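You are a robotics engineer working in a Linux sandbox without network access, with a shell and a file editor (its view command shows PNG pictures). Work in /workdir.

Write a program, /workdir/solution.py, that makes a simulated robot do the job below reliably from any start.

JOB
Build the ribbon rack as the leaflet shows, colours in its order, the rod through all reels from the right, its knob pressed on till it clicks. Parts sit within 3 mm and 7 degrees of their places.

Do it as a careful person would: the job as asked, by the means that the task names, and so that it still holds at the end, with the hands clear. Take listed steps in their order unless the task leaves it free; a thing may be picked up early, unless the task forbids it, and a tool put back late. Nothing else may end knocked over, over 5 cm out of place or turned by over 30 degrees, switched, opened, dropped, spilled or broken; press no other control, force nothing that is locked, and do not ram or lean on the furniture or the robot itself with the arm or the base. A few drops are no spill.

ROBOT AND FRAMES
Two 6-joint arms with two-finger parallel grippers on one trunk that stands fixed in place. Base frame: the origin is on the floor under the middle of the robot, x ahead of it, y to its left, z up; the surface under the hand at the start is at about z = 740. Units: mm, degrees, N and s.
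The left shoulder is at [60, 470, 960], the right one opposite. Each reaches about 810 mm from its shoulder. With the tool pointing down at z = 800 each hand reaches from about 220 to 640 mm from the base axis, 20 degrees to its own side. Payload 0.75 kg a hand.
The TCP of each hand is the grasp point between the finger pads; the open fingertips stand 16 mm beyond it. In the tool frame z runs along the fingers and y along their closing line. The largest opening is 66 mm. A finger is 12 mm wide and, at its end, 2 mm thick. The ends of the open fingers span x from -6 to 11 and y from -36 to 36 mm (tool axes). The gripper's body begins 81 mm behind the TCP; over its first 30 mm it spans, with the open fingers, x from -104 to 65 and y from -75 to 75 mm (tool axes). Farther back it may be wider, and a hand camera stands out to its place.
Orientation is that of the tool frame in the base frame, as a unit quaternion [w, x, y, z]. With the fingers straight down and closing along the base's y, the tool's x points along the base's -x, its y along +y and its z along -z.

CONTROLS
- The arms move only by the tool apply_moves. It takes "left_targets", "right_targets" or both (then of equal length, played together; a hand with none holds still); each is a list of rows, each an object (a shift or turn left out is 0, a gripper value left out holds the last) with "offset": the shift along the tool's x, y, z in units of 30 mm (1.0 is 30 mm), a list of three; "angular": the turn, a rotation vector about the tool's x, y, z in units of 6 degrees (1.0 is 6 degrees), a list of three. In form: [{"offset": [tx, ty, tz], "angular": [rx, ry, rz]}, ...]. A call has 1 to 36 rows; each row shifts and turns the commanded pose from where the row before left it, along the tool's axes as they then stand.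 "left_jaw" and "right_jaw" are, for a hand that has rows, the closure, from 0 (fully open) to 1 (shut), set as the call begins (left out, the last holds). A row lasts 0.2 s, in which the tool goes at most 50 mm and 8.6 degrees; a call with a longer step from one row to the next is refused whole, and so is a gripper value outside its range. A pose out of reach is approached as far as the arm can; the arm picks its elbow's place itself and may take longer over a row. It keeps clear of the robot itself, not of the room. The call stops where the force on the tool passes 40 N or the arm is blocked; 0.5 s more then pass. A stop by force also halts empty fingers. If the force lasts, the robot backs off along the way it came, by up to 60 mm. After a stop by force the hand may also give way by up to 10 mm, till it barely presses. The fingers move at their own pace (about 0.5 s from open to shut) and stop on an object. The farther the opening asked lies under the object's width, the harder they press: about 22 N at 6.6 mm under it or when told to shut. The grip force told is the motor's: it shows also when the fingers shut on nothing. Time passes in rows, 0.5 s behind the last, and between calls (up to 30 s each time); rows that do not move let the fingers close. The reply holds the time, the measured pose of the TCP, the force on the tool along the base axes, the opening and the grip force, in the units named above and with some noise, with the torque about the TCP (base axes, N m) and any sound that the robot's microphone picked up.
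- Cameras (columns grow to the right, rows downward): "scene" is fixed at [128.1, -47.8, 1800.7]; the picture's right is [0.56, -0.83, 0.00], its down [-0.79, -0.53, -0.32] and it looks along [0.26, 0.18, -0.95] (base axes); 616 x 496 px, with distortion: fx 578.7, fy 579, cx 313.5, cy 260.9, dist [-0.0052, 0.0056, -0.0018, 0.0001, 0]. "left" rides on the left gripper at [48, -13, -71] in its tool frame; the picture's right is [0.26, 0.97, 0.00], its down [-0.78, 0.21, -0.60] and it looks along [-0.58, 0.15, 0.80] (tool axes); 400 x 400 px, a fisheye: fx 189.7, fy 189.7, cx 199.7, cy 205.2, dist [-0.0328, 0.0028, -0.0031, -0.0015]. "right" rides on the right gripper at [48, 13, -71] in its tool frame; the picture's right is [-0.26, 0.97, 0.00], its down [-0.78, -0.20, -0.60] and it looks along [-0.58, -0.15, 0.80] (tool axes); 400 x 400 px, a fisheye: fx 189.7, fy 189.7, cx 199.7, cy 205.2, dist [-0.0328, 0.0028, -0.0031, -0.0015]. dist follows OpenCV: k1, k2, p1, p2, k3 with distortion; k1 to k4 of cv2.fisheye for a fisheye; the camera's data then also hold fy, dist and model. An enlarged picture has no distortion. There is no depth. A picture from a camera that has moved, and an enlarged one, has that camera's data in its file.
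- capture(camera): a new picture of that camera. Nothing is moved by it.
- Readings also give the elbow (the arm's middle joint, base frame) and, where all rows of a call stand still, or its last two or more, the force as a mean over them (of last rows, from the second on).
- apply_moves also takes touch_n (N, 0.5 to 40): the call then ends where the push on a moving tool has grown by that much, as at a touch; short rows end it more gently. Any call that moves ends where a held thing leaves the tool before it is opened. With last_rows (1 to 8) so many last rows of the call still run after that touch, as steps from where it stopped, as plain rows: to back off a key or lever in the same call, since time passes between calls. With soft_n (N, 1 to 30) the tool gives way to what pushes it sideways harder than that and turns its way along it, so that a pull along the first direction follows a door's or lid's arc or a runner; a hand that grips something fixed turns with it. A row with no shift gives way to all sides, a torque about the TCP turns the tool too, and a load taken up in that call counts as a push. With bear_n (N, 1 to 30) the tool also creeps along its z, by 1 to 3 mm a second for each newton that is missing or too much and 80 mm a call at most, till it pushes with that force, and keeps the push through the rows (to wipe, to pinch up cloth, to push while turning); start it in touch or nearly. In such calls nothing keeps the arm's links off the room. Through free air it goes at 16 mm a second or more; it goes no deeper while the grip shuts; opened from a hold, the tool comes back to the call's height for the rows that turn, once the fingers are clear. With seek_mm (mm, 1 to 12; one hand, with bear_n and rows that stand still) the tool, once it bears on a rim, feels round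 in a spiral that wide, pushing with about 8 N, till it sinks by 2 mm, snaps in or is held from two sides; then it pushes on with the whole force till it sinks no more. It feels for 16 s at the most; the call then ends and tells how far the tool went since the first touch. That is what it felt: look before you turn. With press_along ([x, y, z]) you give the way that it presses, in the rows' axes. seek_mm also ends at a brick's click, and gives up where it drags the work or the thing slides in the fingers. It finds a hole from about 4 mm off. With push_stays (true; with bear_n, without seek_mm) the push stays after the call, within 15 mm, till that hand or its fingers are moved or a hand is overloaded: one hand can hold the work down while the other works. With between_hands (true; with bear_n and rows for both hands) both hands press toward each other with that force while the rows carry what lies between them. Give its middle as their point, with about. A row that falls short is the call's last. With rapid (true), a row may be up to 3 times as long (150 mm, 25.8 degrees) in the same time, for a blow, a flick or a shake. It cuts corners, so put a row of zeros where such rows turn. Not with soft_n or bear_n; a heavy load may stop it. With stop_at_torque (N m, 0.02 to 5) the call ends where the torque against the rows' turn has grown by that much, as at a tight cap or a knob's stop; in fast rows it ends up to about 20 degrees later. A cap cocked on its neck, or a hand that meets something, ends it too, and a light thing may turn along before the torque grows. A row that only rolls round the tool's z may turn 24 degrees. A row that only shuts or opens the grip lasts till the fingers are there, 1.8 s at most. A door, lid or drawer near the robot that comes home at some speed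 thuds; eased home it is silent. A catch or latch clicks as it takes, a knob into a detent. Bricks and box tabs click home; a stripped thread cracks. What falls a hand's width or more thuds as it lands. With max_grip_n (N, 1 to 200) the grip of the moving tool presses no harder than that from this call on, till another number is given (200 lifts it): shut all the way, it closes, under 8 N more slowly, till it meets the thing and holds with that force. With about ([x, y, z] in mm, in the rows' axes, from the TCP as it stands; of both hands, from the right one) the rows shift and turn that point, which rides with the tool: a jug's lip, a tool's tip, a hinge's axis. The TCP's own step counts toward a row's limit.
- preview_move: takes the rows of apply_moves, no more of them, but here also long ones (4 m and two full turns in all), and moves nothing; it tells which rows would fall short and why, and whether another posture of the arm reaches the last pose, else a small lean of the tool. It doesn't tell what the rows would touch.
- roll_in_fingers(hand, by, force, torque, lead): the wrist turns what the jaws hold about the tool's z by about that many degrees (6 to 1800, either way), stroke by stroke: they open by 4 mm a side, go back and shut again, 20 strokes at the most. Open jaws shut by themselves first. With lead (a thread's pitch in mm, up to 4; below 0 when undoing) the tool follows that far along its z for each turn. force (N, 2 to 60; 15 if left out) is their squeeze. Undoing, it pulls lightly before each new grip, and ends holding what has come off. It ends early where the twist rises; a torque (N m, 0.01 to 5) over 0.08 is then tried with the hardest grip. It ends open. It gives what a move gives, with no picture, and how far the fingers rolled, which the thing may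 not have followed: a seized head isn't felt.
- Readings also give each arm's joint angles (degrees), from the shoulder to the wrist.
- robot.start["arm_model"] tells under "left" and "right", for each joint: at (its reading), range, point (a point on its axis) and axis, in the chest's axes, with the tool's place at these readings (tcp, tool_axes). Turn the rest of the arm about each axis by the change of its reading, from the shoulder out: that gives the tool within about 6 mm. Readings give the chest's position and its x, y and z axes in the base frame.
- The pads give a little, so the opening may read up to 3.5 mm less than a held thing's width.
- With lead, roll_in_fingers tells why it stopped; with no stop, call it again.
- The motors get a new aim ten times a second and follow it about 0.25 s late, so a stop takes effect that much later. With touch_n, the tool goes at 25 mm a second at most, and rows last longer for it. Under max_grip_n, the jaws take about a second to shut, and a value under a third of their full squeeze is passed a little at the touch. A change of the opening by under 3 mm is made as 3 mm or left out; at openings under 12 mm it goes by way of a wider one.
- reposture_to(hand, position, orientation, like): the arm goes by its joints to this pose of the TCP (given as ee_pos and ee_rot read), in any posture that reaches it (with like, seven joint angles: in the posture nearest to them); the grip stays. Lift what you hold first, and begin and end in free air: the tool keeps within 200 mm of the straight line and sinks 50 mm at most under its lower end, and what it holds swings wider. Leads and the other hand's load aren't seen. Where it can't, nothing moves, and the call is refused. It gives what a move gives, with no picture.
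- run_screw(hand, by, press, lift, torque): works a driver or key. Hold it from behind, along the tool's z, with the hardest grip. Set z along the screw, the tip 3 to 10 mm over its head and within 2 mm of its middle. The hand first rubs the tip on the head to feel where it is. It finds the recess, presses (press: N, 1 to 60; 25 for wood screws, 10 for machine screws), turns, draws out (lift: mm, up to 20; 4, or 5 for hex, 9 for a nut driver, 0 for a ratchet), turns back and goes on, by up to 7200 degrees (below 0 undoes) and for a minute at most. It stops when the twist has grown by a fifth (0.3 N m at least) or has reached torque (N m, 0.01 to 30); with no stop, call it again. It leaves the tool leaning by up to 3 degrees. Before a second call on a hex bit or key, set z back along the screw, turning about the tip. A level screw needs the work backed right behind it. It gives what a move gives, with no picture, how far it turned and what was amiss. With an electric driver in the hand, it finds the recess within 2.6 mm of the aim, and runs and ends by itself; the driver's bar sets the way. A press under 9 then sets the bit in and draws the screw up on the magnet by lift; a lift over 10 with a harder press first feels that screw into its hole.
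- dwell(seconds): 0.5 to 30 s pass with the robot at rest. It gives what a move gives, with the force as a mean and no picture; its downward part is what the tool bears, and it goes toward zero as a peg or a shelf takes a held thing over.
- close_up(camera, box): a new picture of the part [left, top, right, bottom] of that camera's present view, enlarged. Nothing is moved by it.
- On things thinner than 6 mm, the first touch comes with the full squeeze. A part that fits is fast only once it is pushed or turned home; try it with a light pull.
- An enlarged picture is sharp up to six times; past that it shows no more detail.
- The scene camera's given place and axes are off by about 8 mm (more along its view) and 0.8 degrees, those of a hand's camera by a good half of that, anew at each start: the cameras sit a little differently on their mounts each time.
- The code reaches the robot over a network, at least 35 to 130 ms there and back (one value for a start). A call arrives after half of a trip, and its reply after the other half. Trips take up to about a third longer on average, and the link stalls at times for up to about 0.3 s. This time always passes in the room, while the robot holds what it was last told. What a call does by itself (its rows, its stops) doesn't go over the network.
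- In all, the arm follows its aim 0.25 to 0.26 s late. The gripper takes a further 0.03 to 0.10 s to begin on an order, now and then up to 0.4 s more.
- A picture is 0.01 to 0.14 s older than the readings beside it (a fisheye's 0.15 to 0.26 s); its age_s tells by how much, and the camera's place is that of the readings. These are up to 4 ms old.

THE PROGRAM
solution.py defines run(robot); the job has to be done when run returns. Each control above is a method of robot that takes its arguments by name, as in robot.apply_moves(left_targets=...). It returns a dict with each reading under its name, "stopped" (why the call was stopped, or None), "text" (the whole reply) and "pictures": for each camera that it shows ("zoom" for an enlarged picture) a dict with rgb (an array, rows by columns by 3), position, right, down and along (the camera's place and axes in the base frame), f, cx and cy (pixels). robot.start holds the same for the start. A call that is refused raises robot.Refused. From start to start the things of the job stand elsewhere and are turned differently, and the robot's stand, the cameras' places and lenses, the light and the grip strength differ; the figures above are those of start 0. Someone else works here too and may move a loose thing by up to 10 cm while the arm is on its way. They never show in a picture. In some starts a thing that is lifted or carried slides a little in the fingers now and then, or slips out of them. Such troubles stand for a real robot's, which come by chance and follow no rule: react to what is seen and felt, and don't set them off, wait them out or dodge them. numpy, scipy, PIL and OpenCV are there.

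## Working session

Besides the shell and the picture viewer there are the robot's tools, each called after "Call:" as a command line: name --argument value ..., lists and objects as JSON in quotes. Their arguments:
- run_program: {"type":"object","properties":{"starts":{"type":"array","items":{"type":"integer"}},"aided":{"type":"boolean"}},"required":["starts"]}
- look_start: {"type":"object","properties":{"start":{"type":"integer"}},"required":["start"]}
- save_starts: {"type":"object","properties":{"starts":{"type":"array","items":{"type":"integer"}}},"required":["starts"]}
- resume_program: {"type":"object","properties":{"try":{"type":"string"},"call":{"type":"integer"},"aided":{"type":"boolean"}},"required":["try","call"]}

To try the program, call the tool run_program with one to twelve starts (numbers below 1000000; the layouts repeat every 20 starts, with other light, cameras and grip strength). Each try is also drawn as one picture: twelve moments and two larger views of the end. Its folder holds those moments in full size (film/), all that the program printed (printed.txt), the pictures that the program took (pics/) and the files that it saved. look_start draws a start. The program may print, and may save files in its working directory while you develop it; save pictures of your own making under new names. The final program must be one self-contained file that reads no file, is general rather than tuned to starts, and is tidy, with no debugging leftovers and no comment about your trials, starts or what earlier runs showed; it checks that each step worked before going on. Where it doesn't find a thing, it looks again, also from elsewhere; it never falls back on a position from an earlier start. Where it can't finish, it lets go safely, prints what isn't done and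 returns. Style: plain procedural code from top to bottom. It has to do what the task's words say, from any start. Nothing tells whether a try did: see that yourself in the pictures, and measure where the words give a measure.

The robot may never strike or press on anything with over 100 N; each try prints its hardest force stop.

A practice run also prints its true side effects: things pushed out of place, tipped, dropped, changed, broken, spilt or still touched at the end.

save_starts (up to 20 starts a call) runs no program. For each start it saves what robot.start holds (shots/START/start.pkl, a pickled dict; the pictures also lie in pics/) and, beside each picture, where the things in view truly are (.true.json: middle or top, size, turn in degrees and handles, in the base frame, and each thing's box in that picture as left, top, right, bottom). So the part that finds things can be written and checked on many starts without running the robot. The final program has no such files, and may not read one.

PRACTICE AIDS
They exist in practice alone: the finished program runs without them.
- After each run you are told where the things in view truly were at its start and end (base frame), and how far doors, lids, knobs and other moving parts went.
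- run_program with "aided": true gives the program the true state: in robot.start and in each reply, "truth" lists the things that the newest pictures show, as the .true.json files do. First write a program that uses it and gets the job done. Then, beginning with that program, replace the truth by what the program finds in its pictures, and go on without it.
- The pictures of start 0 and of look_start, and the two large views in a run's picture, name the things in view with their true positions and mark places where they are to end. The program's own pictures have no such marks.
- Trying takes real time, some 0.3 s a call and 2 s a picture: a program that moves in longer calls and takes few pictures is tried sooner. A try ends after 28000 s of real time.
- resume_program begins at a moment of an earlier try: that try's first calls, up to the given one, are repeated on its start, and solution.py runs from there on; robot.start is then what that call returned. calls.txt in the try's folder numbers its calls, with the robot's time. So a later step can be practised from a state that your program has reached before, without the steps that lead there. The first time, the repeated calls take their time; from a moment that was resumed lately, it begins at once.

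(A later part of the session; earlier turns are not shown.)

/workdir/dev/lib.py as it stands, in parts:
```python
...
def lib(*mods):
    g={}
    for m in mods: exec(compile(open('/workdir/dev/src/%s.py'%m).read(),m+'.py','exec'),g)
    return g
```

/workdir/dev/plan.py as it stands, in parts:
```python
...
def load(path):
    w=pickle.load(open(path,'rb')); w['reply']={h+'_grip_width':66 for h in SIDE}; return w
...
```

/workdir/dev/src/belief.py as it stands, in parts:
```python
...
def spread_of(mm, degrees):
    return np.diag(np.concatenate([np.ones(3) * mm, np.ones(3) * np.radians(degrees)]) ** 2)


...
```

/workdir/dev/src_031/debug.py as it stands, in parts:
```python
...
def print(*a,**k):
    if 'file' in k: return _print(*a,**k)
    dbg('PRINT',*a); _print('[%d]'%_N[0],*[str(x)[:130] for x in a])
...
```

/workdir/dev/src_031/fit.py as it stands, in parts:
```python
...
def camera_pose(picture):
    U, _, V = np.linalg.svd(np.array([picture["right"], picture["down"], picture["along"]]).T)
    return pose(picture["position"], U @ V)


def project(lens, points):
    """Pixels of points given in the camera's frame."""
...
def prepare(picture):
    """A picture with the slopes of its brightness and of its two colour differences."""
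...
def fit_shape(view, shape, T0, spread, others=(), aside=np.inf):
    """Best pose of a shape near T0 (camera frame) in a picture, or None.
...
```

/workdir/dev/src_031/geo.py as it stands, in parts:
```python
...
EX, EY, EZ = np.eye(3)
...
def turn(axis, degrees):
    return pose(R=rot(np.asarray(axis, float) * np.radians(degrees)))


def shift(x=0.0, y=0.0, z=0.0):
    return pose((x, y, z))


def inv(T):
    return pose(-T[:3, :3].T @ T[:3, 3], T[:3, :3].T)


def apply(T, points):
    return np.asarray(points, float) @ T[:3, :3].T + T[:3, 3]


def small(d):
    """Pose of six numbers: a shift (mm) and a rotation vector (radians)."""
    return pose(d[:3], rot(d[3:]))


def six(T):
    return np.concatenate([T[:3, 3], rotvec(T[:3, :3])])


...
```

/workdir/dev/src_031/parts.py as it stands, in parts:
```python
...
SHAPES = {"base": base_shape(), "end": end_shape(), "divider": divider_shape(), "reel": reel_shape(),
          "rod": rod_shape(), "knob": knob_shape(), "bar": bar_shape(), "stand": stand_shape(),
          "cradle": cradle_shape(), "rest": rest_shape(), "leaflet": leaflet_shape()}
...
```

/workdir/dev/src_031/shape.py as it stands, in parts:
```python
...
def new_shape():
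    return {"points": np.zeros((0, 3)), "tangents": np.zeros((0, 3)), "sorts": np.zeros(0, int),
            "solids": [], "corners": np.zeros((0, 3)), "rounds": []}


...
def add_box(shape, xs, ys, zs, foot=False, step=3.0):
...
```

View /workdir/dev/v.png

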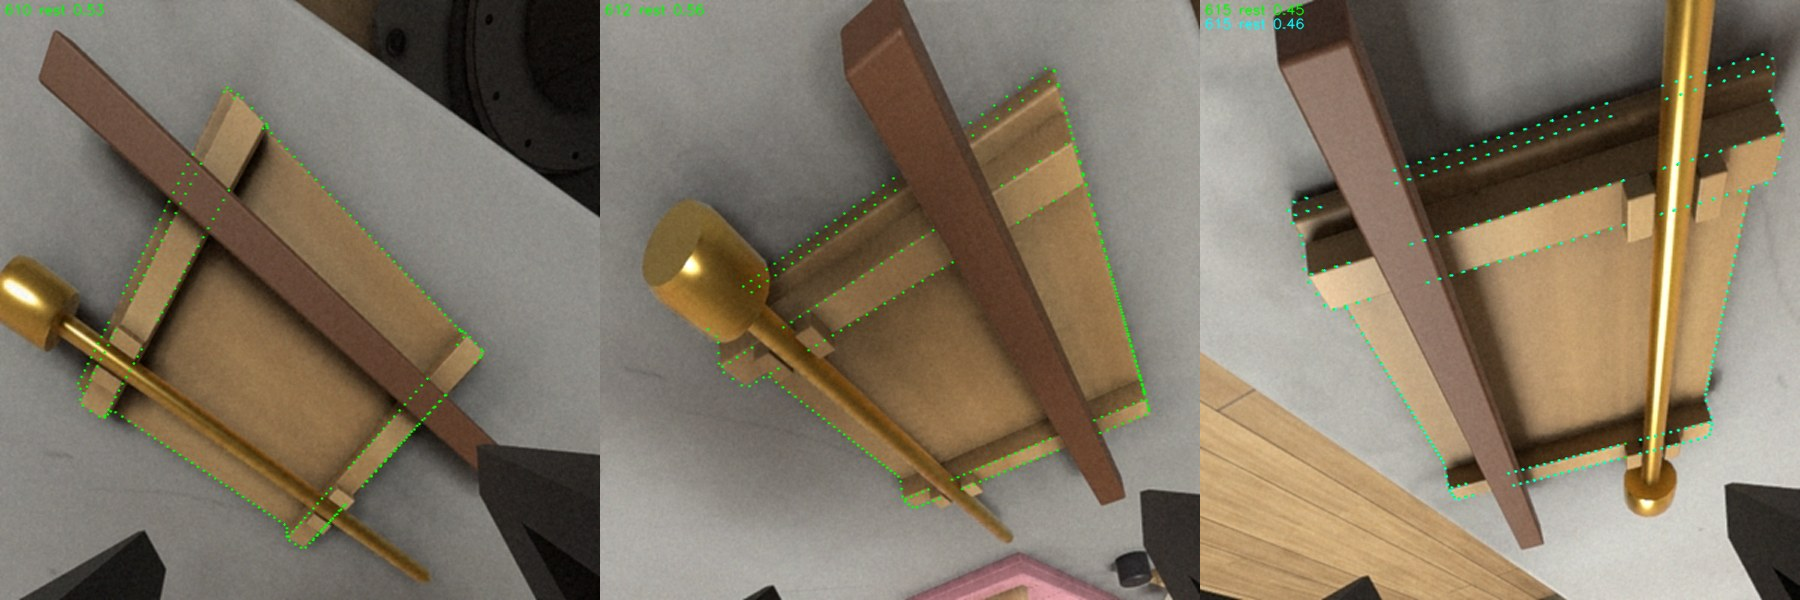

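```bash
cd /workdir/dev; cat src/fit.py; cat lib.py; sed -n 1,80p src/debug.py
```

```text
# ---------------------------------------------------------------- fitting shapes to pictures

def camera_pose(picture):
    U, _, V = np.linalg.svd(np.array([picture["right"], picture["down"], picture["along"]]).T)
    return pose(picture["position"], U @ V)


def project(lens, points):
    """Pixels of points given in the camera's frame."""
    points = np.asarray(points, float)
    if lens.get("model") == "fisheye":
        r = np.hypot(points[..., 0], points[..., 1]) + 1e-9
        t = np.arctan2(r, points[..., 2])
        k = lens["dist"]
        scale = t * (1 + k[0] * t ** 2 + k[1] * t ** 4 + k[2] * t ** 6 + k[3] * t ** 8) / r
    else:
        scale = 1 / np.maximum(points[..., 2], 1e-3)
    return points[..., :2] * (scale * lens["f"])[..., None] + [lens["cx"], lens["cy"]]


def prepare(picture):
    """A picture with the slopes of its brightness and of its two colour differences."""
    view = {k: picture[k] for k in ("rgb", "f", "cx", "cy", "model", "dist") if k in picture}
    rgb = picture["rgb"].astype(np.float32)
    logs = np.log(cv2.GaussianBlur(rgb, (0, 0), 0.8) + 0.25 * np.median(rgb) + 4)
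    red, green, blue = cv2.split(logs)
    layers = cv2.merge([(red + green + blue) / 3, 1.3 * (red - green), 0.9 * ((red + green) / 2 - blue)])
    view["dx"] = cv2.Sobel(layers, cv2.CV_32F, 1, 0, scale=1 / 8)
    view["dy"] = cv2.Sobel(layers, cv2.CV_32F, 0, 1, scale=1 / 8)
    view["light"], view["layers"] = layers[..., 0].copy(), layers
    view["grain"] = max(float(np.median(np.linalg.norm(view["dx"], axis=2))), 0.002)
    return view


def sample(image, pixels):
    pixels = pixels.astype(np.float32)
    return cv2.remap(image, pixels[..., 0], pixels[..., 1], cv2.INTER_LINEAR, borderMode=cv2.BORDER_REPLICATE)


def in_picture(view, pixels, margin=3):
    height, width = view["rgb"].shape[:2]
    return np.all((pixels > margin) & (pixels < np.array([width, height]) - 1 - margin), axis=-1)


def visible_edges(view, shape, T, others):
    """The edge points of a shape at T (camera frame) that show, given other (shape, pose, margin)s."""
    eye = inv(T)[:3, 3]
    points, tangents, sorts = outline(shape, eye)
    seen = apply(T, points)
    keep = (seen[:, 2] > 15) & in_picture(view, project(view, seen))
    keep[keep] = ~hidden(points[keep], eye, shape["solids"])
    for other, place, margin in others:
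        back = inv(place)
        keep[keep] = ~hidden(apply(back, seen[keep]), back[:3, 3], other["solids"], margin)
    return points[keep], tangents[keep], sorts[keep]


def linearise(view, T, points, tangents):
    """Pixels of edge points, the edges' normals there, and the pixels' change with the shape's six numbers."""
    seen = apply(T, points)
    pixels = project(view, seen)
    by_axis = np.stack([project(view, seen + 0.01 * T[:3, k]) - pixels for k in range(3)], axis=2) * 100
    along = np.einsum("nij,nj->ni", by_axis, tangents)
    normals = along[:, ::-1] * [1, -1] / (np.linalg.norm(along, axis=1, keepdims=True) + 1e-9)
    return pixels, normals, np.concatenate([by_axis, np.cross(points[:, None, :], by_axis)], axis=2)


def edge_candidates(view, pixels, normals, grooves, reach):
    """Offsets along each normal of the four strongest edges (or dark lines) nearby, and their strengths."""
    steps = np.arange(-reach - 1, reach + 1.01, 0.5)
    across = normals[:, ::-1] * [1, -1]
    at = pixels[:, None, :] + steps[None, :, None] * normals[:, None, :]
    lanes = [at + k * across[:, None, :] for k in (-1.5, 0, 1.5)]
    dx, dy = (sum(sample(view[name], lane) for lane in lanes) / 3 for name in ("dx", "dy"))
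    response = np.linalg.norm(dx * normals[:, None, :1] + dy * normals[:, None, 1:], axis=2)
    response -= np.linalg.norm(dx * across[:, None, :1] + dy * across[:, None, 1:], axis=2)
    if grooves.any():
        line, side = at[grooves], 2.0 * normals[grooves][:, None, :]
        left, middle, right = (sample(view["light"], line + k * side) for k in (-1, 0, 1))
        response[grooves] = ((left + right) / 2 - middle - 0.25 * np.abs(left - right)) / 2
    before, here, after = response[:, :-2], response[:, 1:-1], response[:, 2:]
    peaks = np.where((here > before) & (here >= after), here, 0)
    offsets = steps[1:-1] + 0.25 * (before - after) / np.minimum(before - 2 * here + after, -1e-9)
    best = np.argsort(-peaks, axis=1)[:, :4]
    excess = np.maximum(np.take_along_axis(peaks, best, 1) - 1.2 * view["grain"], 0)
    return np.clip(np.take_along_axis(offsets, best, 1), -reach - 2, reach + 2), excess / (excess + 0.02)


def edge_maps(view, blur, masks=(1,) * 8):
    """For eight directions, how near each pixel is to an edge with that normal."""
    maps = []
    for a, mask in zip(np.arange(8) * np.pi / 8, masks):
        c, s = np.float32(np.cos(a)), np.float32(np.sin(a))
        response = np.linalg.norm(view["dx"] * c + view["dy"] * s, axis=2)
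        response -= np.linalg.norm(view["dy"] * c - view["dx"] * s, axis=2) + 1.5 * view["grain"]
        response = np.maximum(response, 0) * mask
        response = cv2.dilate(response / (response + np.float32(0.025)), np.ones((blur, blur), np.uint8))
        maps.append(cv2.GaussianBlur(response, (0, 0), blur / 2))
    return np.array(maps)


def direction_bins(normals):
    return np.round(np.arctan2(normals[:, 1], normals[:, 0]) * 8 / np.pi).astype(int) % 8


def search_pose(view, pixels, normals, change, spread):
    """The few changes of pose within the spread (a covariance) that lay most edge points on edges."""
    rng = np.random.default_rng(0)
    root, some = np.linalg.cholesky(spread), rng.permutation(len(pixels))[:250]
    pixels, bins, change = pixels[some], direction_bins(normals[some]), change[some] @ root
    power, ways = np.linalg.eigh(np.einsum("nij,nik->jk", change, change) / len(change))
    sizes = np.sqrt(np.maximum(power, 1e-9))
    if sizes.max() < 1.5:
        return [np.zeros(6)]
    last = np.array(view["light"].shape[::-1]) - 1
    count = int(np.clip(6 * np.maximum(1, 0.3 * sizes).prod(), 3000, 20000))
    tries = 1.25 * rng.standard_normal((count, 6)) * np.minimum(1, sizes / 4) @ ways.T
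    for blur in (7, 5, 3, 3):
        if blur not in view:
            view[blur] = edge_maps(view, blur)
        score = 0
        for pixel, by_try, direction in zip(pixels, change, bins):
            column, row = np.clip(np.rint(pixel + tries @ by_try.T), 0, last).astype(int).T
            score += view[blur][direction][row, column] / len(pixels)
        ranked, kept = tries[np.argsort(0.002 * np.sum(tries ** 2, axis=1) - score)[:400]], []
        while len(ranked) and len(kept) < 12:
            kept.append(ranked[0])
            ranked = ranked[np.linalg.norm((ranked - ranked[0]) @ ways * sizes, axis=1) > 1.5 * blur]
        jitter = rng.standard_normal((len(kept), 120, 6)) * np.minimum(0.6, 0.45 * blur / sizes) @ ways.T
        tries = np.vstack([kept, (np.array(kept)[:, None, :] + jitter).reshape(-1, 6)])
    return [root @ k for k in kept[:3]]


def refine_pose(view, shape, T0, spread, others, change):
    """Pulls a shape onto the edges in a picture. The pose is T0 @ small(change), in the camera's frame.
    A seventh number lets round sides look a little thicker or thinner than they are."""
    stiffness = block_diag(np.linalg.inv(spread), 2.0)
    for reach, widths in ((6, (3.0, 2.2, 1.6, 1.2)), (3, (1.2, 0.9, 0.7, 0.6, 0.6))):
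        T = T0 @ small(change)
        points, tangents, sorts = visible_edges(view, shape, T, others)
        if len(points) < 12:
            return None
        pixels, normals, by_pose = linearise(view, T, points, tangents)
        offsets, strengths = edge_candidates(view, pixels, normals, sorts == GROOVE, reach)
        rows, step = np.column_stack([np.einsum("ni,nij->nj", normals, by_pose), sorts == ROUND]), np.zeros(7)
        for width in widths:
            misses = offsets - (rows @ step)[:, None]
            shares = strengths * np.exp(-0.5 * (misses / width) ** 2)
            total = shares.sum(axis=1)
            weights = total / (total + 0.15) / max(1, len(rows) / 150)
            targets = (shares * offsets).sum(axis=1) / (total + 1e-12)
            info = rows.T @ (rows * weights[:, None])
            step = np.linalg.solve(info + stiffness, rows.T @ (weights * targets) - stiffness[:, :6] @ change)
        change = six(small(change) @ small(step[:6]))
    support = (strengths * np.exp(-0.5 * (offsets - (rows @ step)[:, None]) ** 2)).max(axis=1)
    info -= np.outer(info[6], info[6]) / (info + stiffness)[6, 6]
    return {"pose": T0 @ small(change), "change": change, "info": info[:6, :6], "count": len(rows),
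            "match": float(support.mean()), "odd": float(change @ stiffness[:6, :6] @ change + 2 * step[6] ** 2)}


def fit_shape(view, shape, T0, spread, others=(), aside=np.inf):
    """Best pose of a shape near T0 (camera frame) in a picture, or None.
    It is sought no farther than about aside (mm) across the line of sight."""
    points, tangents, _ = visible_edges(view, shape, T0, others)
    if len(points) < 12:
        return None
    ray, narrow = unit(inv(T0)[:3, 3]), np.linalg.inv(spread)
    narrow[:3, :3] += (np.eye(3) - np.outer(ray, ray)) / aside ** 2
    starts = search_pose(view, *linearise(view, T0, points, tangents), np.linalg.inv(narrow))
    fits = [refine_pose(view, shape, T0, spread, others, start) for start in starts]
    return max((f for f in fits if f), key=lambda f: f["match"] - 0.002 * f["odd"], default=None)
import pickle,sys,numpy as np
np.set_printoptions(precision=2,suppress=True,linewidth=200)
def lib(*mods):
    g={}
    for m in mods: exec(compile(open('/workdir/dev/src/%s.py'%m).read(),m+'.py','exec'),g)
    return g


# ======== DEV ONLY
import pickle, time as _time
from PIL import Image as _Image
np.set_printoptions(precision=2,suppress=True,linewidth=200)
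_LOG=open('log.txt','w'); _N=[0]; _CALLS=[]; _SHOT={}; _QUIET=[0]
def dbg(*a):
    print('[%d]'%_N[0],*a,file=_LOG,flush=True)
class _Wrap:
    def __init__(s,r): s._r=r; s.start=r.start; s.Refused=r.Refused
    def __getattr__(s,n):
        def f(**k):
            try: r=getattr(s._r,n)(**k)
            except s.Refused as e:
                dbg('REFUSED',n,e); _CALLS.append((n,k,str(e))); raise
            _N[0]+=1
            _CALLS.append((n,k,{a:({c:{x:y for x,y in p.items() if x!='rgb'} for c,p in b.items()} if a=='pictures' else b) for a,b in r.items()}))
            if r.get('stopped'): dbg('STOPPED',r['stopped'])
            extra=[] if 'truth' in r and not 'heard' in r['text'] else [l[:200] for l in r['text'].split('\n') if 'click' in l or not l.startswith(('time','left','right','chest','stopped')) and 'of its own' not in l and l!='taken']
            if extra: dbg('TEXT',extra)
            return r
        return f
def _draw(w,camera,view,name,fit,shape=None):
    key=id(view)
    if key not in _SHOT:
        _SHOT.clear()
        _SHOT[key]=(view,'ov_%04d_%s.jpg'%(_N[0],camera[0]),cv2.resize(view['rgb'],None,fx=1.5,fy=1.5,interpolation=cv2.INTER_CUBIC),[])
    _,fn,im,names=_SHOT[key]
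    shape=shape or (finger_shape(opening(w,name)) if name in SIDE else shape_of(name))
    col=[(0,255,0),(0,255,255),(255,255,0),(255,0,255)][len(names)%4]; names.append(name)
    pts=visible_edges(view,shape,fit['pose'],screens(w,camera,name))[0]
    for u in project(view,apply(fit['pose'],pts)) if len(pts) else []:
        cv2.circle(im,(int(((u[0]+.5)*1.5-.5)*16),int(((u[1]+.5)*1.5-.5)*16)),11,col,-1,cv2.LINE_AA,4)
    cv2.putText(im,'%d %s %.2f'%(_N[0],name,fit['match']),(4,14*len(names)),0,.45,col,1,cv2.LINE_AA)
    _Image.fromarray(im).save(fn,quality=88)
_match=match
def match(w,camera,view,name,*a,**k):
    t=_time.time()
    fit=_match(w,camera,view,name,*a,**k)
    if fit is None: dbg('  match',camera,name,None)
    else:
        dbg('  match',camera,name,'n',fit['count'],'m %.2f odd %.1f'%(fit['match'],fit['odd']),'chg',fit['change']*[1,1,1,57.3,57.3,57.3],'sd',np.sqrt(np.diag(np.linalg.inv(np.linalg.inv(fit['spread'])+fit['info'])))*[1,1,1,57.3,57.3,57.3],'%.1fs'%(_time.time()-t))
        if not _QUIET[0]:
            _draw(w,camera,view,name,fit,*a[:1])
    return fit
_best_pose=best_pose; _observe=observe
def best_pose(*a,**k):
    _QUIET[0]=1
    try: return _best_pose(*a,**k)
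    finally: _QUIET[0]=0
def observe(*a,**k):
    _QUIET[0]=0
    return _observe(*a,**k)
_likely=likely_poses
def likely_poses(*a):
    t=_time.time(); r=_likely(*a); dbg('  likely',len(a[4]),len(a[5]),[(round(float(s),2),T[:3,3].round().tolist(),round(yaw_of(T))) for s,T in sorted(r,key=lambda o:-o[0])[:3]],'%.1fs'%(_time.time()-t)); return r
_find=find
def find(w,name,*a,**k):
    dbg('FIND',name); r=_find(w,name,*a,**k); T=where(w,name); dbg('FOUND',name,T[:3,3].round(1),'yaw %.1f'%yaw_of(T),'up',T[2,:3]); return r
_settle=settle
def settle(w,hand,goal,frame,limits,point=PINCH,*a,**k):
    n=_N[0]; o0=miss(w,hand,goal,point); R=frame[:3,:3].T
    ok=_settle(w,hand,goal,frame,limits,point,*a,**k); o=miss(w,hand,goal,point)
    dbg('  settle',hand,ok,_N[0]-n,'from',R@o0[0],R@np.degrees(o0[1]),'to',R@o[0],R@np.degrees(o[1]))
    return ok
_travel=travel
def travel(w,hand,goal,*a,**k):
    t=_time.time(); _travel(w,hand,goal,*a,**k); o=miss(w,hand,goal,PINCH)
    dbg('  travel',hand,'at',where(w,hand)[:3,3].round(1),'miss',o[0],np.degrees(o[1]),'room %.0f'%room_at(hand,goal),'w',opening(w,hand),'%.1fs'%(_time.time()-t))
_set_jaw=set_jaw
def set_jaw(w,hand,width):
    _set_jaw(w,hand,width); dbg('  jaw',hand,width,opening(w,hand),w['reply'][hand+'_grip_force'])
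_DEG=np.array([1,1,1,57.3,57.3,57.3])
_see_work=see_work
def see_work(w,hand,*a,**k):
    _see_work(w,hand,*a,**k); n=held(w,hand); dbg('  WORK',n,six(inv(SEAT[n])@between(w,'base',n))*_DEG)
_check_seat=check_seat
def check_seat(w,hand,name,*a,**k):
    r=_check_seat(w,hand,name,*a,**k); dbg('  SEAT',name,six(r)*_DEG); return r
```

```bash
cd /workdir/dev; cat > t_rest.py <<'E'
from lib import *
import json,cv2,glob
from PIL import Image
g=lib('geo','shape','parts','fit'); globals().update(g)
R='/workdir/runs/031_start138/'
calls=pickle.load(open(R+'calls.pkl','rb'))
print(sorted(glob.glob(R+'pics/*.json'))[-3:])
views=[]
import os
js=sorted(glob.glob(R+'pics/*_zoom.json'))
for n in (610,612,615):
    p=calls[n-1][2]['pictures']['zoom']
    for j in js:
        d=json.load(open(j))
        if np.allclose(d['position'],p['position'],atol=0.06) and abs(d['f']-p['f'])<0.06:
            pic=dict(p,rgb=np.array(Image.open(j[:-4]+'png').convert('RGB'))); views.append((prepare(pic),camera_pose(pic))); print(n,j); break
def rest(a=60,b=55,t=4,x0=45,x1=55,h=15.7,stops=False,sy=(20,25,35,40),sh=22):
    s=new_shape()
    add_box(s,(-a,a),(-b,b),(0,t),foot=True)
    for xs in ((-x1,-x0),(x0,x1)):
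        add_box(s,xs,(-b,b),(t,h))
        if stops:
            for ys in (sy[:2],sy[2:]): add_box(s,xs,ys,(h,sh))
    return s
T0=shift(353,-227,740)@turn(EZ,-104)
P=[]
for v,C in views:
    T=inv(C)@T0
    others=[(SHAPES['bar'],T@shift(0,-30,22),0.4),(SHAPES['rod'],T@shift(70,30,20),0.4)]
    f=fit_shape(v,rest(),T,spread_of(12,3),[])
    print(f['match'],six(inv(T)@f['pose'])*[1,1,1,57,57,57]); P.append(f['pose'])
def score(**k):
    s=rest(**k); out=[]
    for (v,C),T in zip(views,P):
        others=[(SHAPES['bar'],T@shift(0,-30,22),0.4),(SHAPES['rod'],T@shift(70,30,20),0.4)]
        f=fit_shape(v,s,T,spread_of(2,1),others); out.append(f['match'])
    return np.array(out)
print(score())
par=dict(a=60,b=55,t=4,x0=45,x1=55,h=15.7)
for it in range(2):
  for k in par:
    r={d:score(**dict(par,**{k:par[k]+d})) for d in (-2,-1,-.5,0,.5,1,2)}
    d=max(r,key=lambda d:r[d].mean()); par[k]+=d; print(k,par[k],r[d],[round(x.mean(),2) for x in r.values()])
pickle.dump((views,P,par),open('/tmp/rest.pkl','wb'))
E
time python3 t_rest.py
```

```text
['/workdir/runs/031_start138/pics/746_zoom.json', '/workdir/runs/031_start138/pics/749_zoom.json', '/workdir/runs/031_start138/pics/754_scene.json']Traceback (most recent call last):
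  File "/workdir/dev/t_rest.py", line 12, in <module>
    p=calls[n-1][2]['pictures']['zoom']
      ~~~~~^^^^^
KeyError: 609

real	0m0.757s
user	0m0.689s
sys	0m0.105s
```

```bash
cd /workdir/dev; python3 - <<'E'
import pickle
c=pickle.load(open('/workdir/runs/031_start138/calls.pkl','rb'))
print(type(c), list(c)[:5] if isinstance(c,dict) else len(c))
E
sed -n 80,200p src/debug.py
```

```text
<class 'dict'> ['start', 'calls']
    r=_check_seat(w,hand,name,*a,**k); dbg('  SEAT',name,six(r)*_DEG); return r
_move=move
def move(w,hand,goals,*a,**k):
    _move(w,hand,goals,*a,**k); o=miss(w,hand,goals[-1],PINCH)
    dbg('  move',hand,'at',where(w,hand)[:3,3].round(1),'miss',o[0],np.degrees(o[1]),'F',w['reply'][hand+'_force'],'w',opening(w,hand))
_squeeze=squeeze
def squeeze(w,pushes,bias):
    r=_squeeze(w,pushes,bias); dbg('  press %.0f'%np.linalg.norm(pushes['left'][1]),r,'knob',(between(w,'base','knob')-SEAT['knob'])[:3,3],'rod',(between(w,'base','rod')-SEAT['rod'])[:3,3],w['reply']['left_mean force'],w['reply']['right_mean force']); return r
_centre_rod=centre_rod
def centre_rod(w):
    _centre_rod(w); dbg('  CENTRED',{n:round(float((between(w,'base',n)-SEAT[n])[0,3]),1) for n in list(SEAT)[:13]})
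def save_world(w):
    pickle.dump({k:v for k,v in w.items() if k not in ('robot','reply')},open('w_%d.pkl'%_N[0],'wb'))
def load_world(robot):
    """resume: /workdir/dev/resume.txt lists run folders; the one whose saved time fits is taken"""
    import glob
    best=None
    for line in open('/workdir/dev/resume.txt').read().split('\n'):
        if line.strip():
            run,n=line.split(); w=pickle.load(open('/workdir/runs/%s/w_%s.pkl'%(run,n),'rb'))
            d=sum(np.linalg.norm(w['read'][h][:3,3]-robot.start[h+'_ee_pos']) for h in SIDE)
            if best is None or d<best[0]: best=(d,w,int(n),run)
    d,w,n,run=best; _N[0]=n; w['robot']=robot; take_reply(w,robot.start); dbg('RESUMED',run,n,d)
    return w
_print=print
def print(*a,**k):
    if 'file' in k: return _print(*a,**k)
    dbg('PRINT',*a); _print('[%d]'%_N[0],*[str(x)[:130] for x in a])
def _stepwrap(d,f):
    def g(w,*a):
        dbg('STEP',d); w['todo']=d; save_world(w); return f(w,*a)
    return g
STEPS[:]=[(d,_stepwrap(d,globals()[f.__name__]),*a) for d,f,*a in STEPS]
_regroup=regroup
def regroup(w,afresh):
    dbg('REGROUP',afresh); save_world(w); _regroup(w,afresh)
_easiest=easiest
def easiest(hand,name,T,grip,others):
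    return _easiest(hand,name,T,grip,others)
_grasp=grasp
def grasp(w,hand,name,grip,limits=(1.5,1.2,1.5),twin=np.eye(4)):
    T=where(w,name)@twin@grip
    dbg('GRASP',hand,name,'ease %.1f'%ease(hand,T,span(name,grip)[1],standing(w,(name,))),'z',T[:3,2],'y',T[:3,1]); _grasp(w,hand,name,grip,limits,twin)
_plan_shift=plan_shift
def plan_shift(w,name,*a):
    t=_time.time(); r=_plan_shift(w,name,*a)
    if r is None: dbg('SHIFT none','%.1fs'%(_time.time()-t)); return r
    dbg('SHIFT',name,r[0],'to',r[3][:3,3],'up',r[3][2,:3],'tool z',(r[3]@r[1])[:3,2],'%.1fs'%(_time.time()-t)); return r
_plan_drag=plan_drag
def plan_drag(w,name,*a):
    t=_time.time(); r=_plan_drag(w,name,*a); dbg('DRAG',name,r[0],r[1][:3,3],'tool z',r[1][:3,2],'way',r[2][-1],len(r[2]),'%.1fs'%(_time.time()-t)); return r
_choose_site=choose_site
def choose_site(w):
    r=_choose_site(w); T=where(w,'base'); dbg('SITE',(r[:2,3],yaw_of(r)),'now',T[:2,3],yaw_of(T)); return r
import os as _os, json as _json
_CFG=_json.load(open('/workdir/dev/inject.json')) if _os.path.exists('/workdir/dev/inject.json') else {}
_RNG=[None]; _DROPS={}; _INTRAVEL=[0]; _ROBOT=[None]
_travel2=travel
def travel(w,hand,goal,*a,**k):
    _INTRAVEL[0]=1
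    try: return _travel2(w,hand,goal,*a,**k)
    finally: _INTRAVEL[0]=0
_follow=follow
def follow(w,hand,poses,width=None):
    n=held(w,hand)
    if _INTRAVEL[0] and n in SEAT and _DROPS.get(n,0)<_CFG.get('most',1) and _RNG[0].random()<_CFG.get(kind_of(n),0):
        _DROPS[n]=_DROPS.get(n,0)+1; k=int(_RNG[0].integers(1,min(len(poses),_CFG.get('rows',14))+1))
        dbg('INJECT',n,'row',k,'of',len(poses)); _print('[%d] INJECT'%_N[0],n)
        _follow(w,hand,poses[:k]); _follow(w,hand,poses[k-1:k+2],min(66,opening(w,hand)+20)); _set_jaw(w,hand,0); anchor(w,hand)
        raise Trouble('injected drop')
    return _follow(w,hand,poses,width)
def _truth(kind=None):
    r=_ROBOT[0]
    return r.capture(camera='scene').get('truth') if 'truth' in r.start else None
_NAMES={'end':'rack end','divider':'rack divider','rod':'reel rod','knob':'rod knob','bar':'guide bar','base':'ribbon rack base'}
def _true_of(w,name,tr):
    key=_NAMES.get(kind_of(name)) or (RIBBONS[int(name[-1])]+' satin reel' if name in REELS else name)
    c=middle_of(w,name); ts=sorted((t for t in tr if key in t['name']),key=lambda t:np.linalg.norm(t['centre']-c))
    return (np.round(c-ts[0]['centre'],1),ts[0]['centre'],ts[0]['yaw'],ts[0]['tilt']) if ts else None
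_find2=find
def find(w,name):
    again=name in w['value'] and name in SEAT
    try: return _find2(w,name)
    finally:
        if again and 'truth' in _ROBOT[0].start: dbg('  TRUE',name,_true_of(w,name,_ROBOT[0]._r_capture()))
def _judge(tr):
    b=[t for t in tr if t['name']=='ribbon rack base'][0]; B=inv(shift(*b['centre'][:2],TABLE)@turn(EZ,b['yaw']))
    P={n:[apply(B,t['centre']) for t in tr if k in t['name']] for n in SEAT for k in [_NAMES.get(kind_of(n)) or RIBBONS[int(n[-1])]+' satin']}
    out={}
    for n in SEAT:
        goal=apply(SEAT[n],body_of(n)['centre']); out[n]=min((p-goal for p in P[n]),key=np.linalg.norm,default=np.full(3,99.))
    worst=max(out,key=lambda n:np.linalg.norm(out[n]))
    dbg('JUDGE',{n:v.round(1).tolist() for n,v in out.items()})
    _print('worst',worst,out[worst].round(1),'x:',' '.join('%.1f'%out[n][0] for n in SEAT))
_run=run
def run(robot):
    r=_Wrap(robot); _ROBOT[0]=r; r._r_capture=lambda: r.capture(camera='scene')['truth']
    dbg('CWD',_os.getcwd(),robot.start['left_ee_pos'])
    def _same(k):
        ts=_json.load(open('/workdir/shots/%d/pics/000_scene.true.json'%k))['things']
        return sum(t['name']==u['name'] and np.linalg.norm(np.subtract(t['centre'],u['centre']))<2 for t in ts for u in robot.start['truth'])>2
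    if 'truth' not in robot.start or (_CFG.get('only') and not any(_same(k) for k in _CFG['only'])): _CFG.clear()
    _RNG[0]=np.random.default_rng([int(abs(x)*10) for x in robot.start['left_ee_pos']]+[int(robot.start['pictures']['scene']['rgb'].sum()),_CFG.get('seed',0)])
    try:
        _run(r)
        if 'truth' in robot.start: _judge(r._r_capture())
    except Exception:
        import traceback; dbg(traceback.format_exc()); _print('CRASH',traceback.format_exc()[-300:])
    finally:
        import resource; u=resource.getrusage(resource.RUSAGE_SELF)
        dbg('END'); _print('calls',_N[0],'cpu %.0f rss %.0f'%(u.ru_utime+u.ru_stime,u.ru_maxrss/1024)); pickle.dump(dict(start=robot.start,calls=_CALLS),open('calls.pkl','wb'))
```

```bash
cd /workdir/dev; sed -i "s/calls=pickle.load(open(R+'calls.pkl','rb'))/calls=[c for c in pickle.load(open(R+'calls.pkl','rb'))['calls'] if not isinstance(c[2],str)]/" t_rest.py; time python3 t_rest.py
```

```text
['/workdir/runs/031_start138/pics/746_zoom.json', '/workdir/runs/031_start138/pics/749_zoom.json', '/workdir/runs/031_start138/pics/754_scene.json']
610 /workdir/runs/031_start138/pics/659_zoom.json
612 /workdir/runs/031_start138/pics/661_zoom.json
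615 /workdir/runs/031_start138/pics/664_zoom.jsonTraceback (most recent call last):
  File "/workdir/dev/t_rest.py", line 30, in <module>
    f=fit_shape(v,rest(),T,spread_of(12,3),[])
                           ^^^^^^^^^
NameError: name 'spread_of' is not defined

real	0m0.985s
user	0m0.995s
sys	0m0.131s
```

```bash
cd /workdir/dev; sed -i "s/lib('geo','shape','parts','fit')/lib('geo','shape','parts','fit','belief')/; s/spread_of(12,3)/spread_of(15,5)/" t_rest.py; time python3 t_rest.py
```

```text
['/workdir/runs/031_start138/pics/746_zoom.json', '/workdir/runs/031_start138/pics/749_zoom.json', '/workdir/runs/031_start138/pics/754_scene.json']
610 /workdir/runs/031_start138/pics/659_zoom.json
612 /workdir/runs/031_start138/pics/661_zoom.json
615 /workdir/runs/031_start138/pics/664_zoom.json
0.5847930944842104 [10.67  2.49  1.31  0.61 -2.68  0.42]
0.48008189187559247 [-3.32 -7.71 -0.7  -0.55 -0.01  1.6 ]
0.31594840494794985 [ 24.78  -2.02 -17.65   0.89  -2.56   0.24]
[0.68 0.59 0.41]
a 59 [0.62 0.68 0.46] [np.float64(0.54), np.float64(0.59), np.float64(0.58), np.float64(0.56), np.float64(0.55), np.float64(0.54), np.float64(0.52)]
b 55 [0.62 0.68 0.46] [np.float64(0.54), np.float64(0.55), np.float64(0.57), np.float64(0.59), np.float64(0.58), np.float64(0.56), np.float64(0.5)]
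t 4.5 [0.63 0.7  0.44] [np.float64(0.53), np.float64(0.55), np.float64(0.57), np.float64(0.59), np.float64(0.59), np.float64(0.58), np.float64(0.57)]
x0 45 [0.63 0.7  0.44] [np.float64(0.53), np.float64(0.56), np.float64(0.58), np.float64(0.59), np.float64(0.56), np.float64(0.53), np.float64(0.51)]
x1 55 [0.63 0.7  0.44] [np.float64(0.49), np.float64(0.55), np.float64(0.59), np.float64(0.59), np.float64(0.56), np.float64(0.54), np.float64(0.53)]
h 15.7 [0.63 0.7  0.44] [np.float64(0.54), np.float64(0.56), np.float64(0.57), np.float64(0.59), np.float64(0.58), np.float64(0.55), np.float64(0.52)]
a 59.5 [0.67 0.69 0.43] [np.float64(0.56), np.float64(0.54), np.float64(0.56), np.float64(0.59), np.float64(0.6), np.float64(0.57), np.float64(0.52)]
b 55 [0.67 0.69 0.43] [np.float64(0.53), np.float64(0.55), np.float64(0.57), np.float64(0.6), np.float64(0.59), np.float64(0.58), np.float64(0.52)]
t 5.0 [0.68 0.71 0.42] [np.float64(0.52), np.float64(0.56), np.float64(0.58), np.float64(0.6), np.float64(0.6), np.float64(0.59), np.float64(0.58)]
x0 45 [0.68 0.71 0.42] [np.float64(0.53), np.float64(0.57), np.float64(0.59), np.float64(0.6), np.float64(0.58), np.float64(0.55), np.float64(0.52)]
x1 55 [0.68 0.71 0.42] [np.float64(0.51), np.float64(0.55), np.float64(0.59), np.float64(0.6), np.float64(0.58), np.float64(0.56), np.float64(0.53)]
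h 15.7 [0.68 0.71 0.42] [np.float64(0.56), np.float64(0.58), np.float64(0.6), np.float64(0.6), np.float64(0.59), np.float64(0.56), np.float64(0.53)]
real	0m19.215s
user	0m19.254s
sys	0m0.243s
```

```bash
cd /workdir/dev; python3 - <<'E'
from PIL import Image
import numpy as np
ims=[Image.open('/workdir/runs/031_start138/pics/%d_zoom.png'%n).convert('RGB') for n in (661,664)]
W=Image.new('RGB',(2000,1000))
for k,im in enumerate(ims):
    a=np.array(im.resize((1000,1000),Image.BICUBIC)).astype(float); a=(255*(a/255)**0.6).astype('uint8')
    W.paste(Image.fromarray(a),(1000*k,0))
W.save('v.png'); print(ims[0].size)
E
```

```text
(400, 400)
```

View /workdir/dev/v.png

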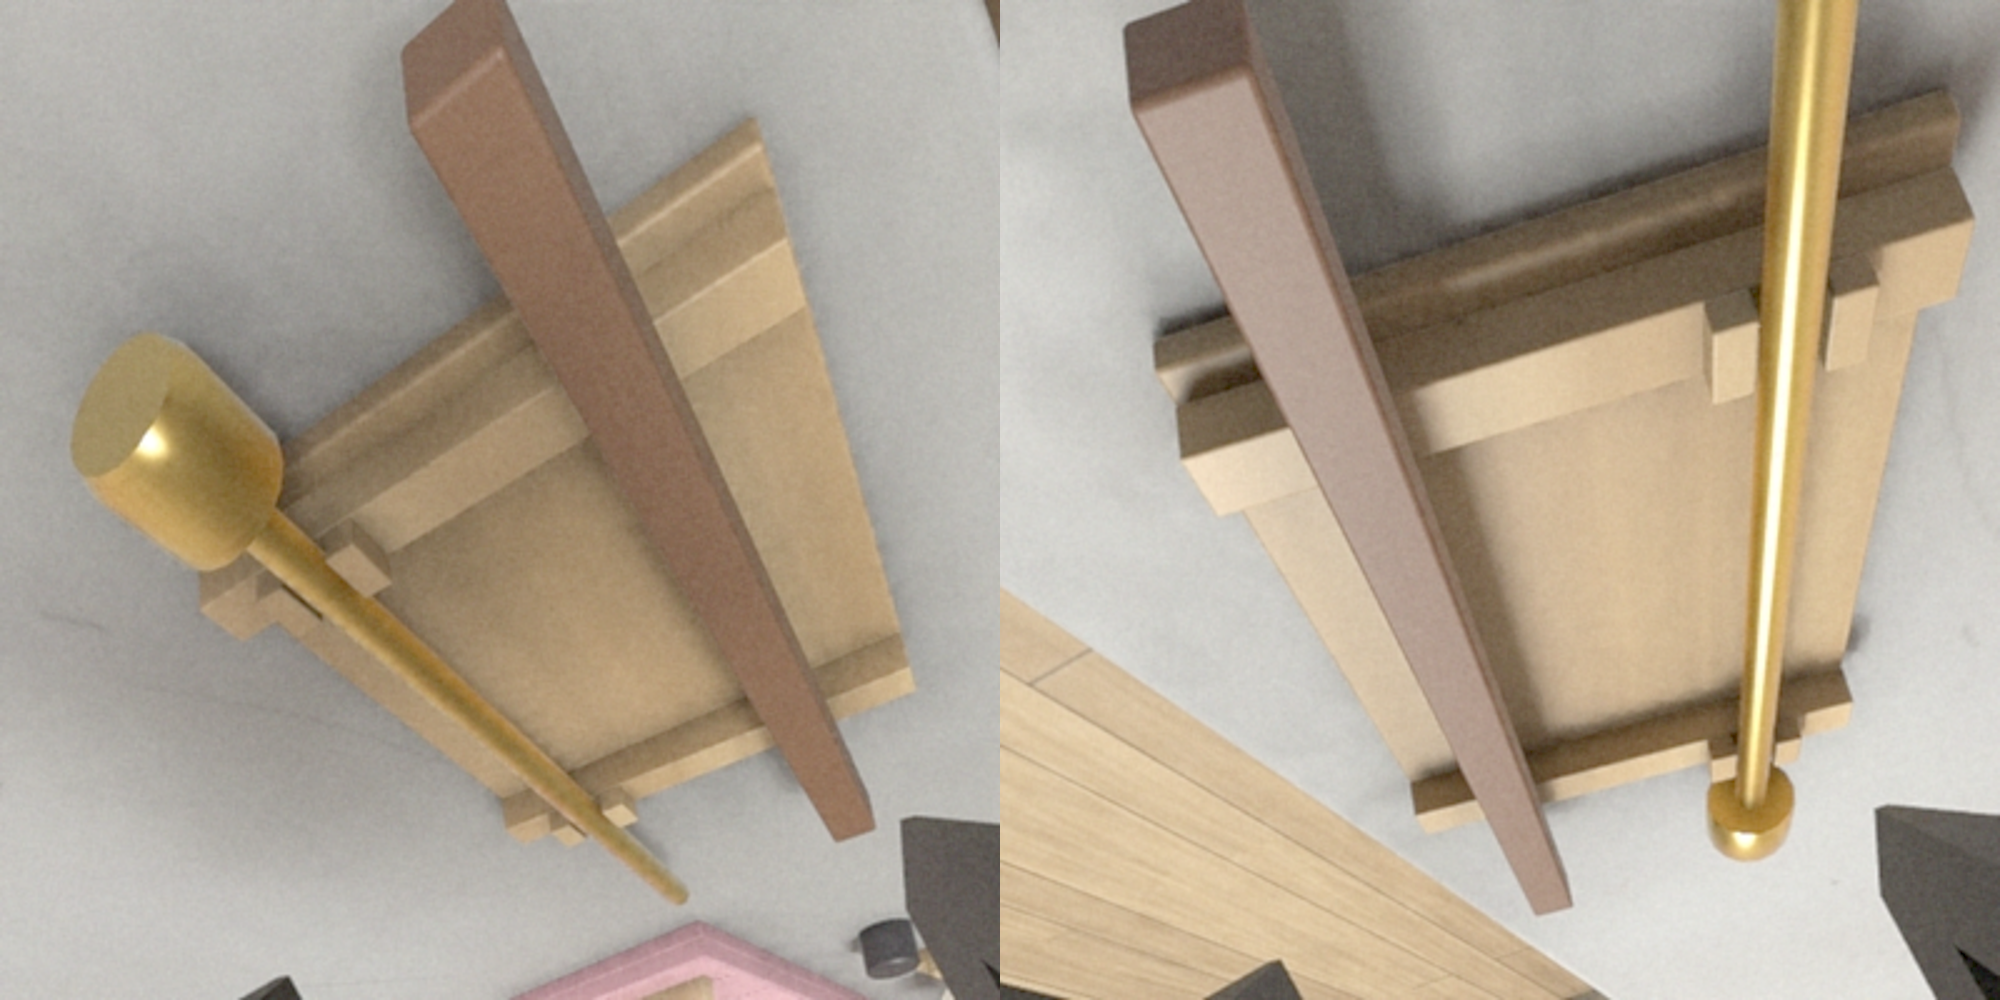

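```bash
cd /workdir/dev; cat > t_rest2.py <<'E'
from lib import *
from scipy.optimize import least_squares
g=lib('geo','shape','parts','fit','belief'); globals().update(g)
views,P,par=pickle.load(open('/tmp/rest.pkl','rb'))
names='a t x0 x1 h ya yb yc yd sh'.split(); p0=[60,4,45,55,16,20,25,35,40,22]
def pts(p):
    a,t,x0,x1,h,ya,yb,yc,yd,sh=p
    V3=[((-x1,-55,h),(1183,460)),((-x0,-55,h),(1221,515)),((-x1,55,h),(1973,216)),((-x0,55,h),(1955,298)),((-x1,-55,t),(1177,405)),((-x1,55,t),(1953,167)),
    ((-a,-55,t),(1157,372)),((-a,55,t),(1958,115)),((-a,-55,0),(1155,340)),((-a,55,0),(1947,90)),((x0,-55,h),(1416,814)),((x1,-55,h),(1428,832)),((x0,55,h),(1852,700)),((x1,55,h),(1848,722)),((x0,-55,t),(1412,783)),((x0,55,t),(1842,665)),
    ((-x1,ya,sh),(1714,333)),((-x1,yb,sh),(1756,322)),((-x0,ya,sh),(1714,403)),((-x0,yb,sh),(1753,392)),((-x1,yc,sh),(1832,298)),((-x1,yd,sh),(1877,285)),((-x0,yc,sh),(1826,371)),((-x0,yd,sh),(1867,360))]
    V2=[((x1,-55,h),(786,238)),((x0,-55,h),(806,303)),((x1,55,h),(200,608)),((x0,55,h),(240,638)),((a,-55,t),(762,140)),((a,-55,0),(753,118)),((x1,-55,t),(774,190)),((-x0,-55,h),(907,666)),((-x1,-55,h),(914,689)),((-x0,55,h),(506,828)),((-x1,55,h),(527,843)),((-x0,-55,t),(900,632)),((-x0,55,t),(501,800)),((x1,ya,sh),(353,542)),((x0,ya,sh),(391,583))]
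    return [(1,V2,0),(2,V3,1000)]
def res(z):
    out=[]
    for (k,V,o),d in zip(pts(z[:10]),(z[10:16],z[16:22])):
        X=np.array([v[0] for v in V],float); u=(np.array([v[1] for v in V])-[o,0])/2.5-0.5
        out+=list((project(views[k][0],apply(P[k]@small(d),X))-u).ravel())
    return np.array(out)
r=least_squares(res,np.r_[p0,np.zeros(12)],loss='soft_l1')
print(dict(zip(names,r.x[:10].round(2))),np.abs(r.fun).mean()); print(r.x[10:16]*[1,1,1,57,57,57],r.x[16:]*[1,1,1,57,57,57])
T0=shift(353,-227,740)@turn(EZ,-104)
for k,d in ((1,r.x[10:16]),(2,r.x[16:])):
    P[k]=P[k]@small(d); print(six(inv(T0)@views[k][1]@P[k])*[1,1,1,57,57,57])
pickle.dump((views,P,par),open('/tmp/rest2.pkl','wb'))
E
python3 t_rest2.py; cat src/shape.py | sed -n 1,70p
```

```text
{'a': np.float64(60.21), 't': np.float64(5.25), 'x0': np.float64(45.42), 'x1': np.float64(55.0), 'h': np.float64(14.81), 'ya': np.float64(19.33), 'yb': np.float64(24.88), 'yc': np.float64(35.07), 'yd': np.float64(40.85), 'sh': np.float64(21.13)} 0.4359857816146194
[-0.65  0.24 -0.22 -0.63  0.06 -0.03] [-17.38   9.73  26.04   0.54   0.73  -0.18]
[-3.98 -7.48 -0.93 -1.18  0.04  1.56]
[ 6.21  7.24  7.73  1.43 -1.82  0.07]


# ---------------------------------------------------------------- shapes of the parts
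# A shape holds points along its edges (with their directions and sorts), convex solids that hide
# what is behind them, and round sides, whose outline depends on the view.

EDGE, GROOVE, ROUND = range(3)


def new_shape():
    return {"points": np.zeros((0, 3)), "tangents": np.zeros((0, 3)), "sorts": np.zeros(0, int),
            "solids": [], "corners": np.zeros((0, 3)), "rounds": []}


def add_line(shape, corners, closed=False, step=3.0, sort=EDGE):
    corners = np.asarray(corners, float)
    if closed:
        corners = np.vstack([corners, corners[:1]])
    for a, b in zip(corners[:-1], corners[1:]):
        n = max(1, int(np.linalg.norm(b - a) / step))
        shape["points"] = np.vstack([shape["points"], a + (b - a) * ((np.arange(n) + 0.5) / n)[:, None]])
        shape["tangents"] = np.vstack([shape["tangents"], np.tile(unit(b - a), (n, 1))])
        shape["sorts"] = np.append(shape["sorts"], [sort] * n)


def ring(x, y, z, radius, n=32):
    a = np.arange(n) * 2 * np.pi / n
    return np.column_stack([np.full(n, x), y + radius * np.cos(a), z + radius * np.sin(a)])


def add_ring(shape, x, y, z, radius, n=32):
    add_line(shape, ring(x, y, z, radius / np.cos(np.pi / n), n), closed=True, step=99)


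def add_solid(shape, corners):
    planes = np.unique(ConvexHull(corners).equations.round(5), axis=0)
    centre = np.mean(corners, axis=0)
    shape["corners"] = np.vstack([shape["corners"], corners])
    shape["solids"].append((planes, centre, np.linalg.norm(np.asarray(corners) - centre, axis=1).max()))


def box_corners(xs, ys, zs):
    return np.array([[x, y, z] for x in xs for y in ys for z in zs], float)


def level_frame(xs, ys, z):
    return [[xs[0], ys[0], z], [xs[1], ys[0], z], [xs[1], ys[1], z], [xs[0], ys[1], z]]


def add_box(shape, xs, ys, zs, foot=False, step=3.0):
    add_solid(shape, box_corners(xs, ys, zs))
    add_line(shape, level_frame(xs, ys, zs[1]), True, step)
    if foot:
        add_line(shape, level_frame(xs, ys, zs[0]), True, step)
    for x in xs:
        for y in ys:
            add_line(shape, [[x, y, zs[0]], [x, y, zs[1]]], step=step)


def add_round(shape, x0, x1, r0, r1=None):
    r1 = r0 if r1 is None else r1
    shape["rounds"].append((x0, x1, r0, r1, np.zeros(3)))
    add_solid(shape, np.vstack([ring(x0, 0, 0, r0, 16), ring(x1, 0, 0, r1, 16)]))


def joined(parts):
    """One shape of several, each given with the place of its origin."""
    shape = new_shape()
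    for part, at in parts:
        for key, offset in (("points", at), ("corners", at), ("tangents", 0), ("sorts", 0)):
```

```bash
cd /workdir/dev; cat > t_rest3.py <<'E'
from lib import *
g=lib('geo','shape','parts','fit','belief'); globals().update(g)
views,P,par=pickle.load(open('/tmp/rest2.pkl','rb'))
def rest(a=60,b=55,t=6,x0=45,x1=55,h=15.8,z0=0,sh=21.8,foot=False,stops=True):
    s=new_shape()
    add_box(s,(-a,a),(-b,b),(z0,t),foot=True)
    for xs in ((-x1,-x0),(x0,x1)):
        add_box(s,xs,(-55,55),(t,h),foot=foot)
        for ys in ((19,25),(35,41)) if stops else (): add_box(s,xs,ys,(h,sh))
    return s
def score(show=False,**k):
    s=rest(**k); out=[]
    for (v,C),T in zip(views,P):
        others=[(SHAPES['bar'],T@shift(0,-30,22),0.4),(SHAPES['rod'],T@shift(70,30,20),0.4)]
        f=fit_shape(v,s,T,spread_of(2,1),others); out.append(f['match'])
        if show: print(six(inv(T)@f['pose'])*[1,1,1,57,57,57])
    return np.array(out)
print(score(True),score(foot=True),score(stops=False),score(t=4,stops=False))
par=dict(a=60,b=55,t=6,z0=0,x0=45,x1=55,h=15.8,sh=21.8)
for it in range(1):
  for k in par:
    r={d:score(**dict(par,**{k:par[k]+d})) for d in (-1,-.6,-.3,0,.3,.6,1)}
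    d=max(r,key=lambda d:r[d].mean()); par[k]+=d; print(k,par[k],r[d],np.array([x.mean() for x in r.values()]))
E
python3 t_rest3.py
```

```text
[-0.04 -0.02 -0.92 -0.5   0.09  0.  ]
[ 0.81 -0.36 -0.05 -0.02  0.    0.14]
[-0.38 -0.21 -0.19 -0.11 -0.1  -0.14]
[0.68 0.66 0.66] [0.65 0.64 0.62] [0.66 0.67 0.65] [0.68 0.59 0.51]
a 59.7 [0.7  0.66 0.65] [0.64 0.66 0.67 0.67 0.65 0.62 0.6 ]
b 55 [0.7  0.66 0.65] [0.59 0.64 0.66 0.67 0.65 0.62 0.57]
t 5.4 [0.7  0.69 0.66] [0.68 0.69 0.68 0.67 0.66 0.66 0.64]
z0 0.3 [0.71 0.7  0.65] [0.66 0.67 0.68 0.69 0.69 0.68 0.68]
x0 45 [0.71 0.7  0.65] [0.63 0.65 0.68 0.69 0.68 0.65 0.61]
x1 55 [0.71 0.7  0.65] [0.61 0.66 0.69 0.69 0.66 0.63 0.6 ]
h 16.1 [0.71 0.7  0.66] [0.63 0.66 0.68 0.69 0.69 0.67 0.62]
sh 21.8 [0.71 0.7  0.66] [0.65 0.67 0.68 0.69 0.69 0.68 0.67]
```

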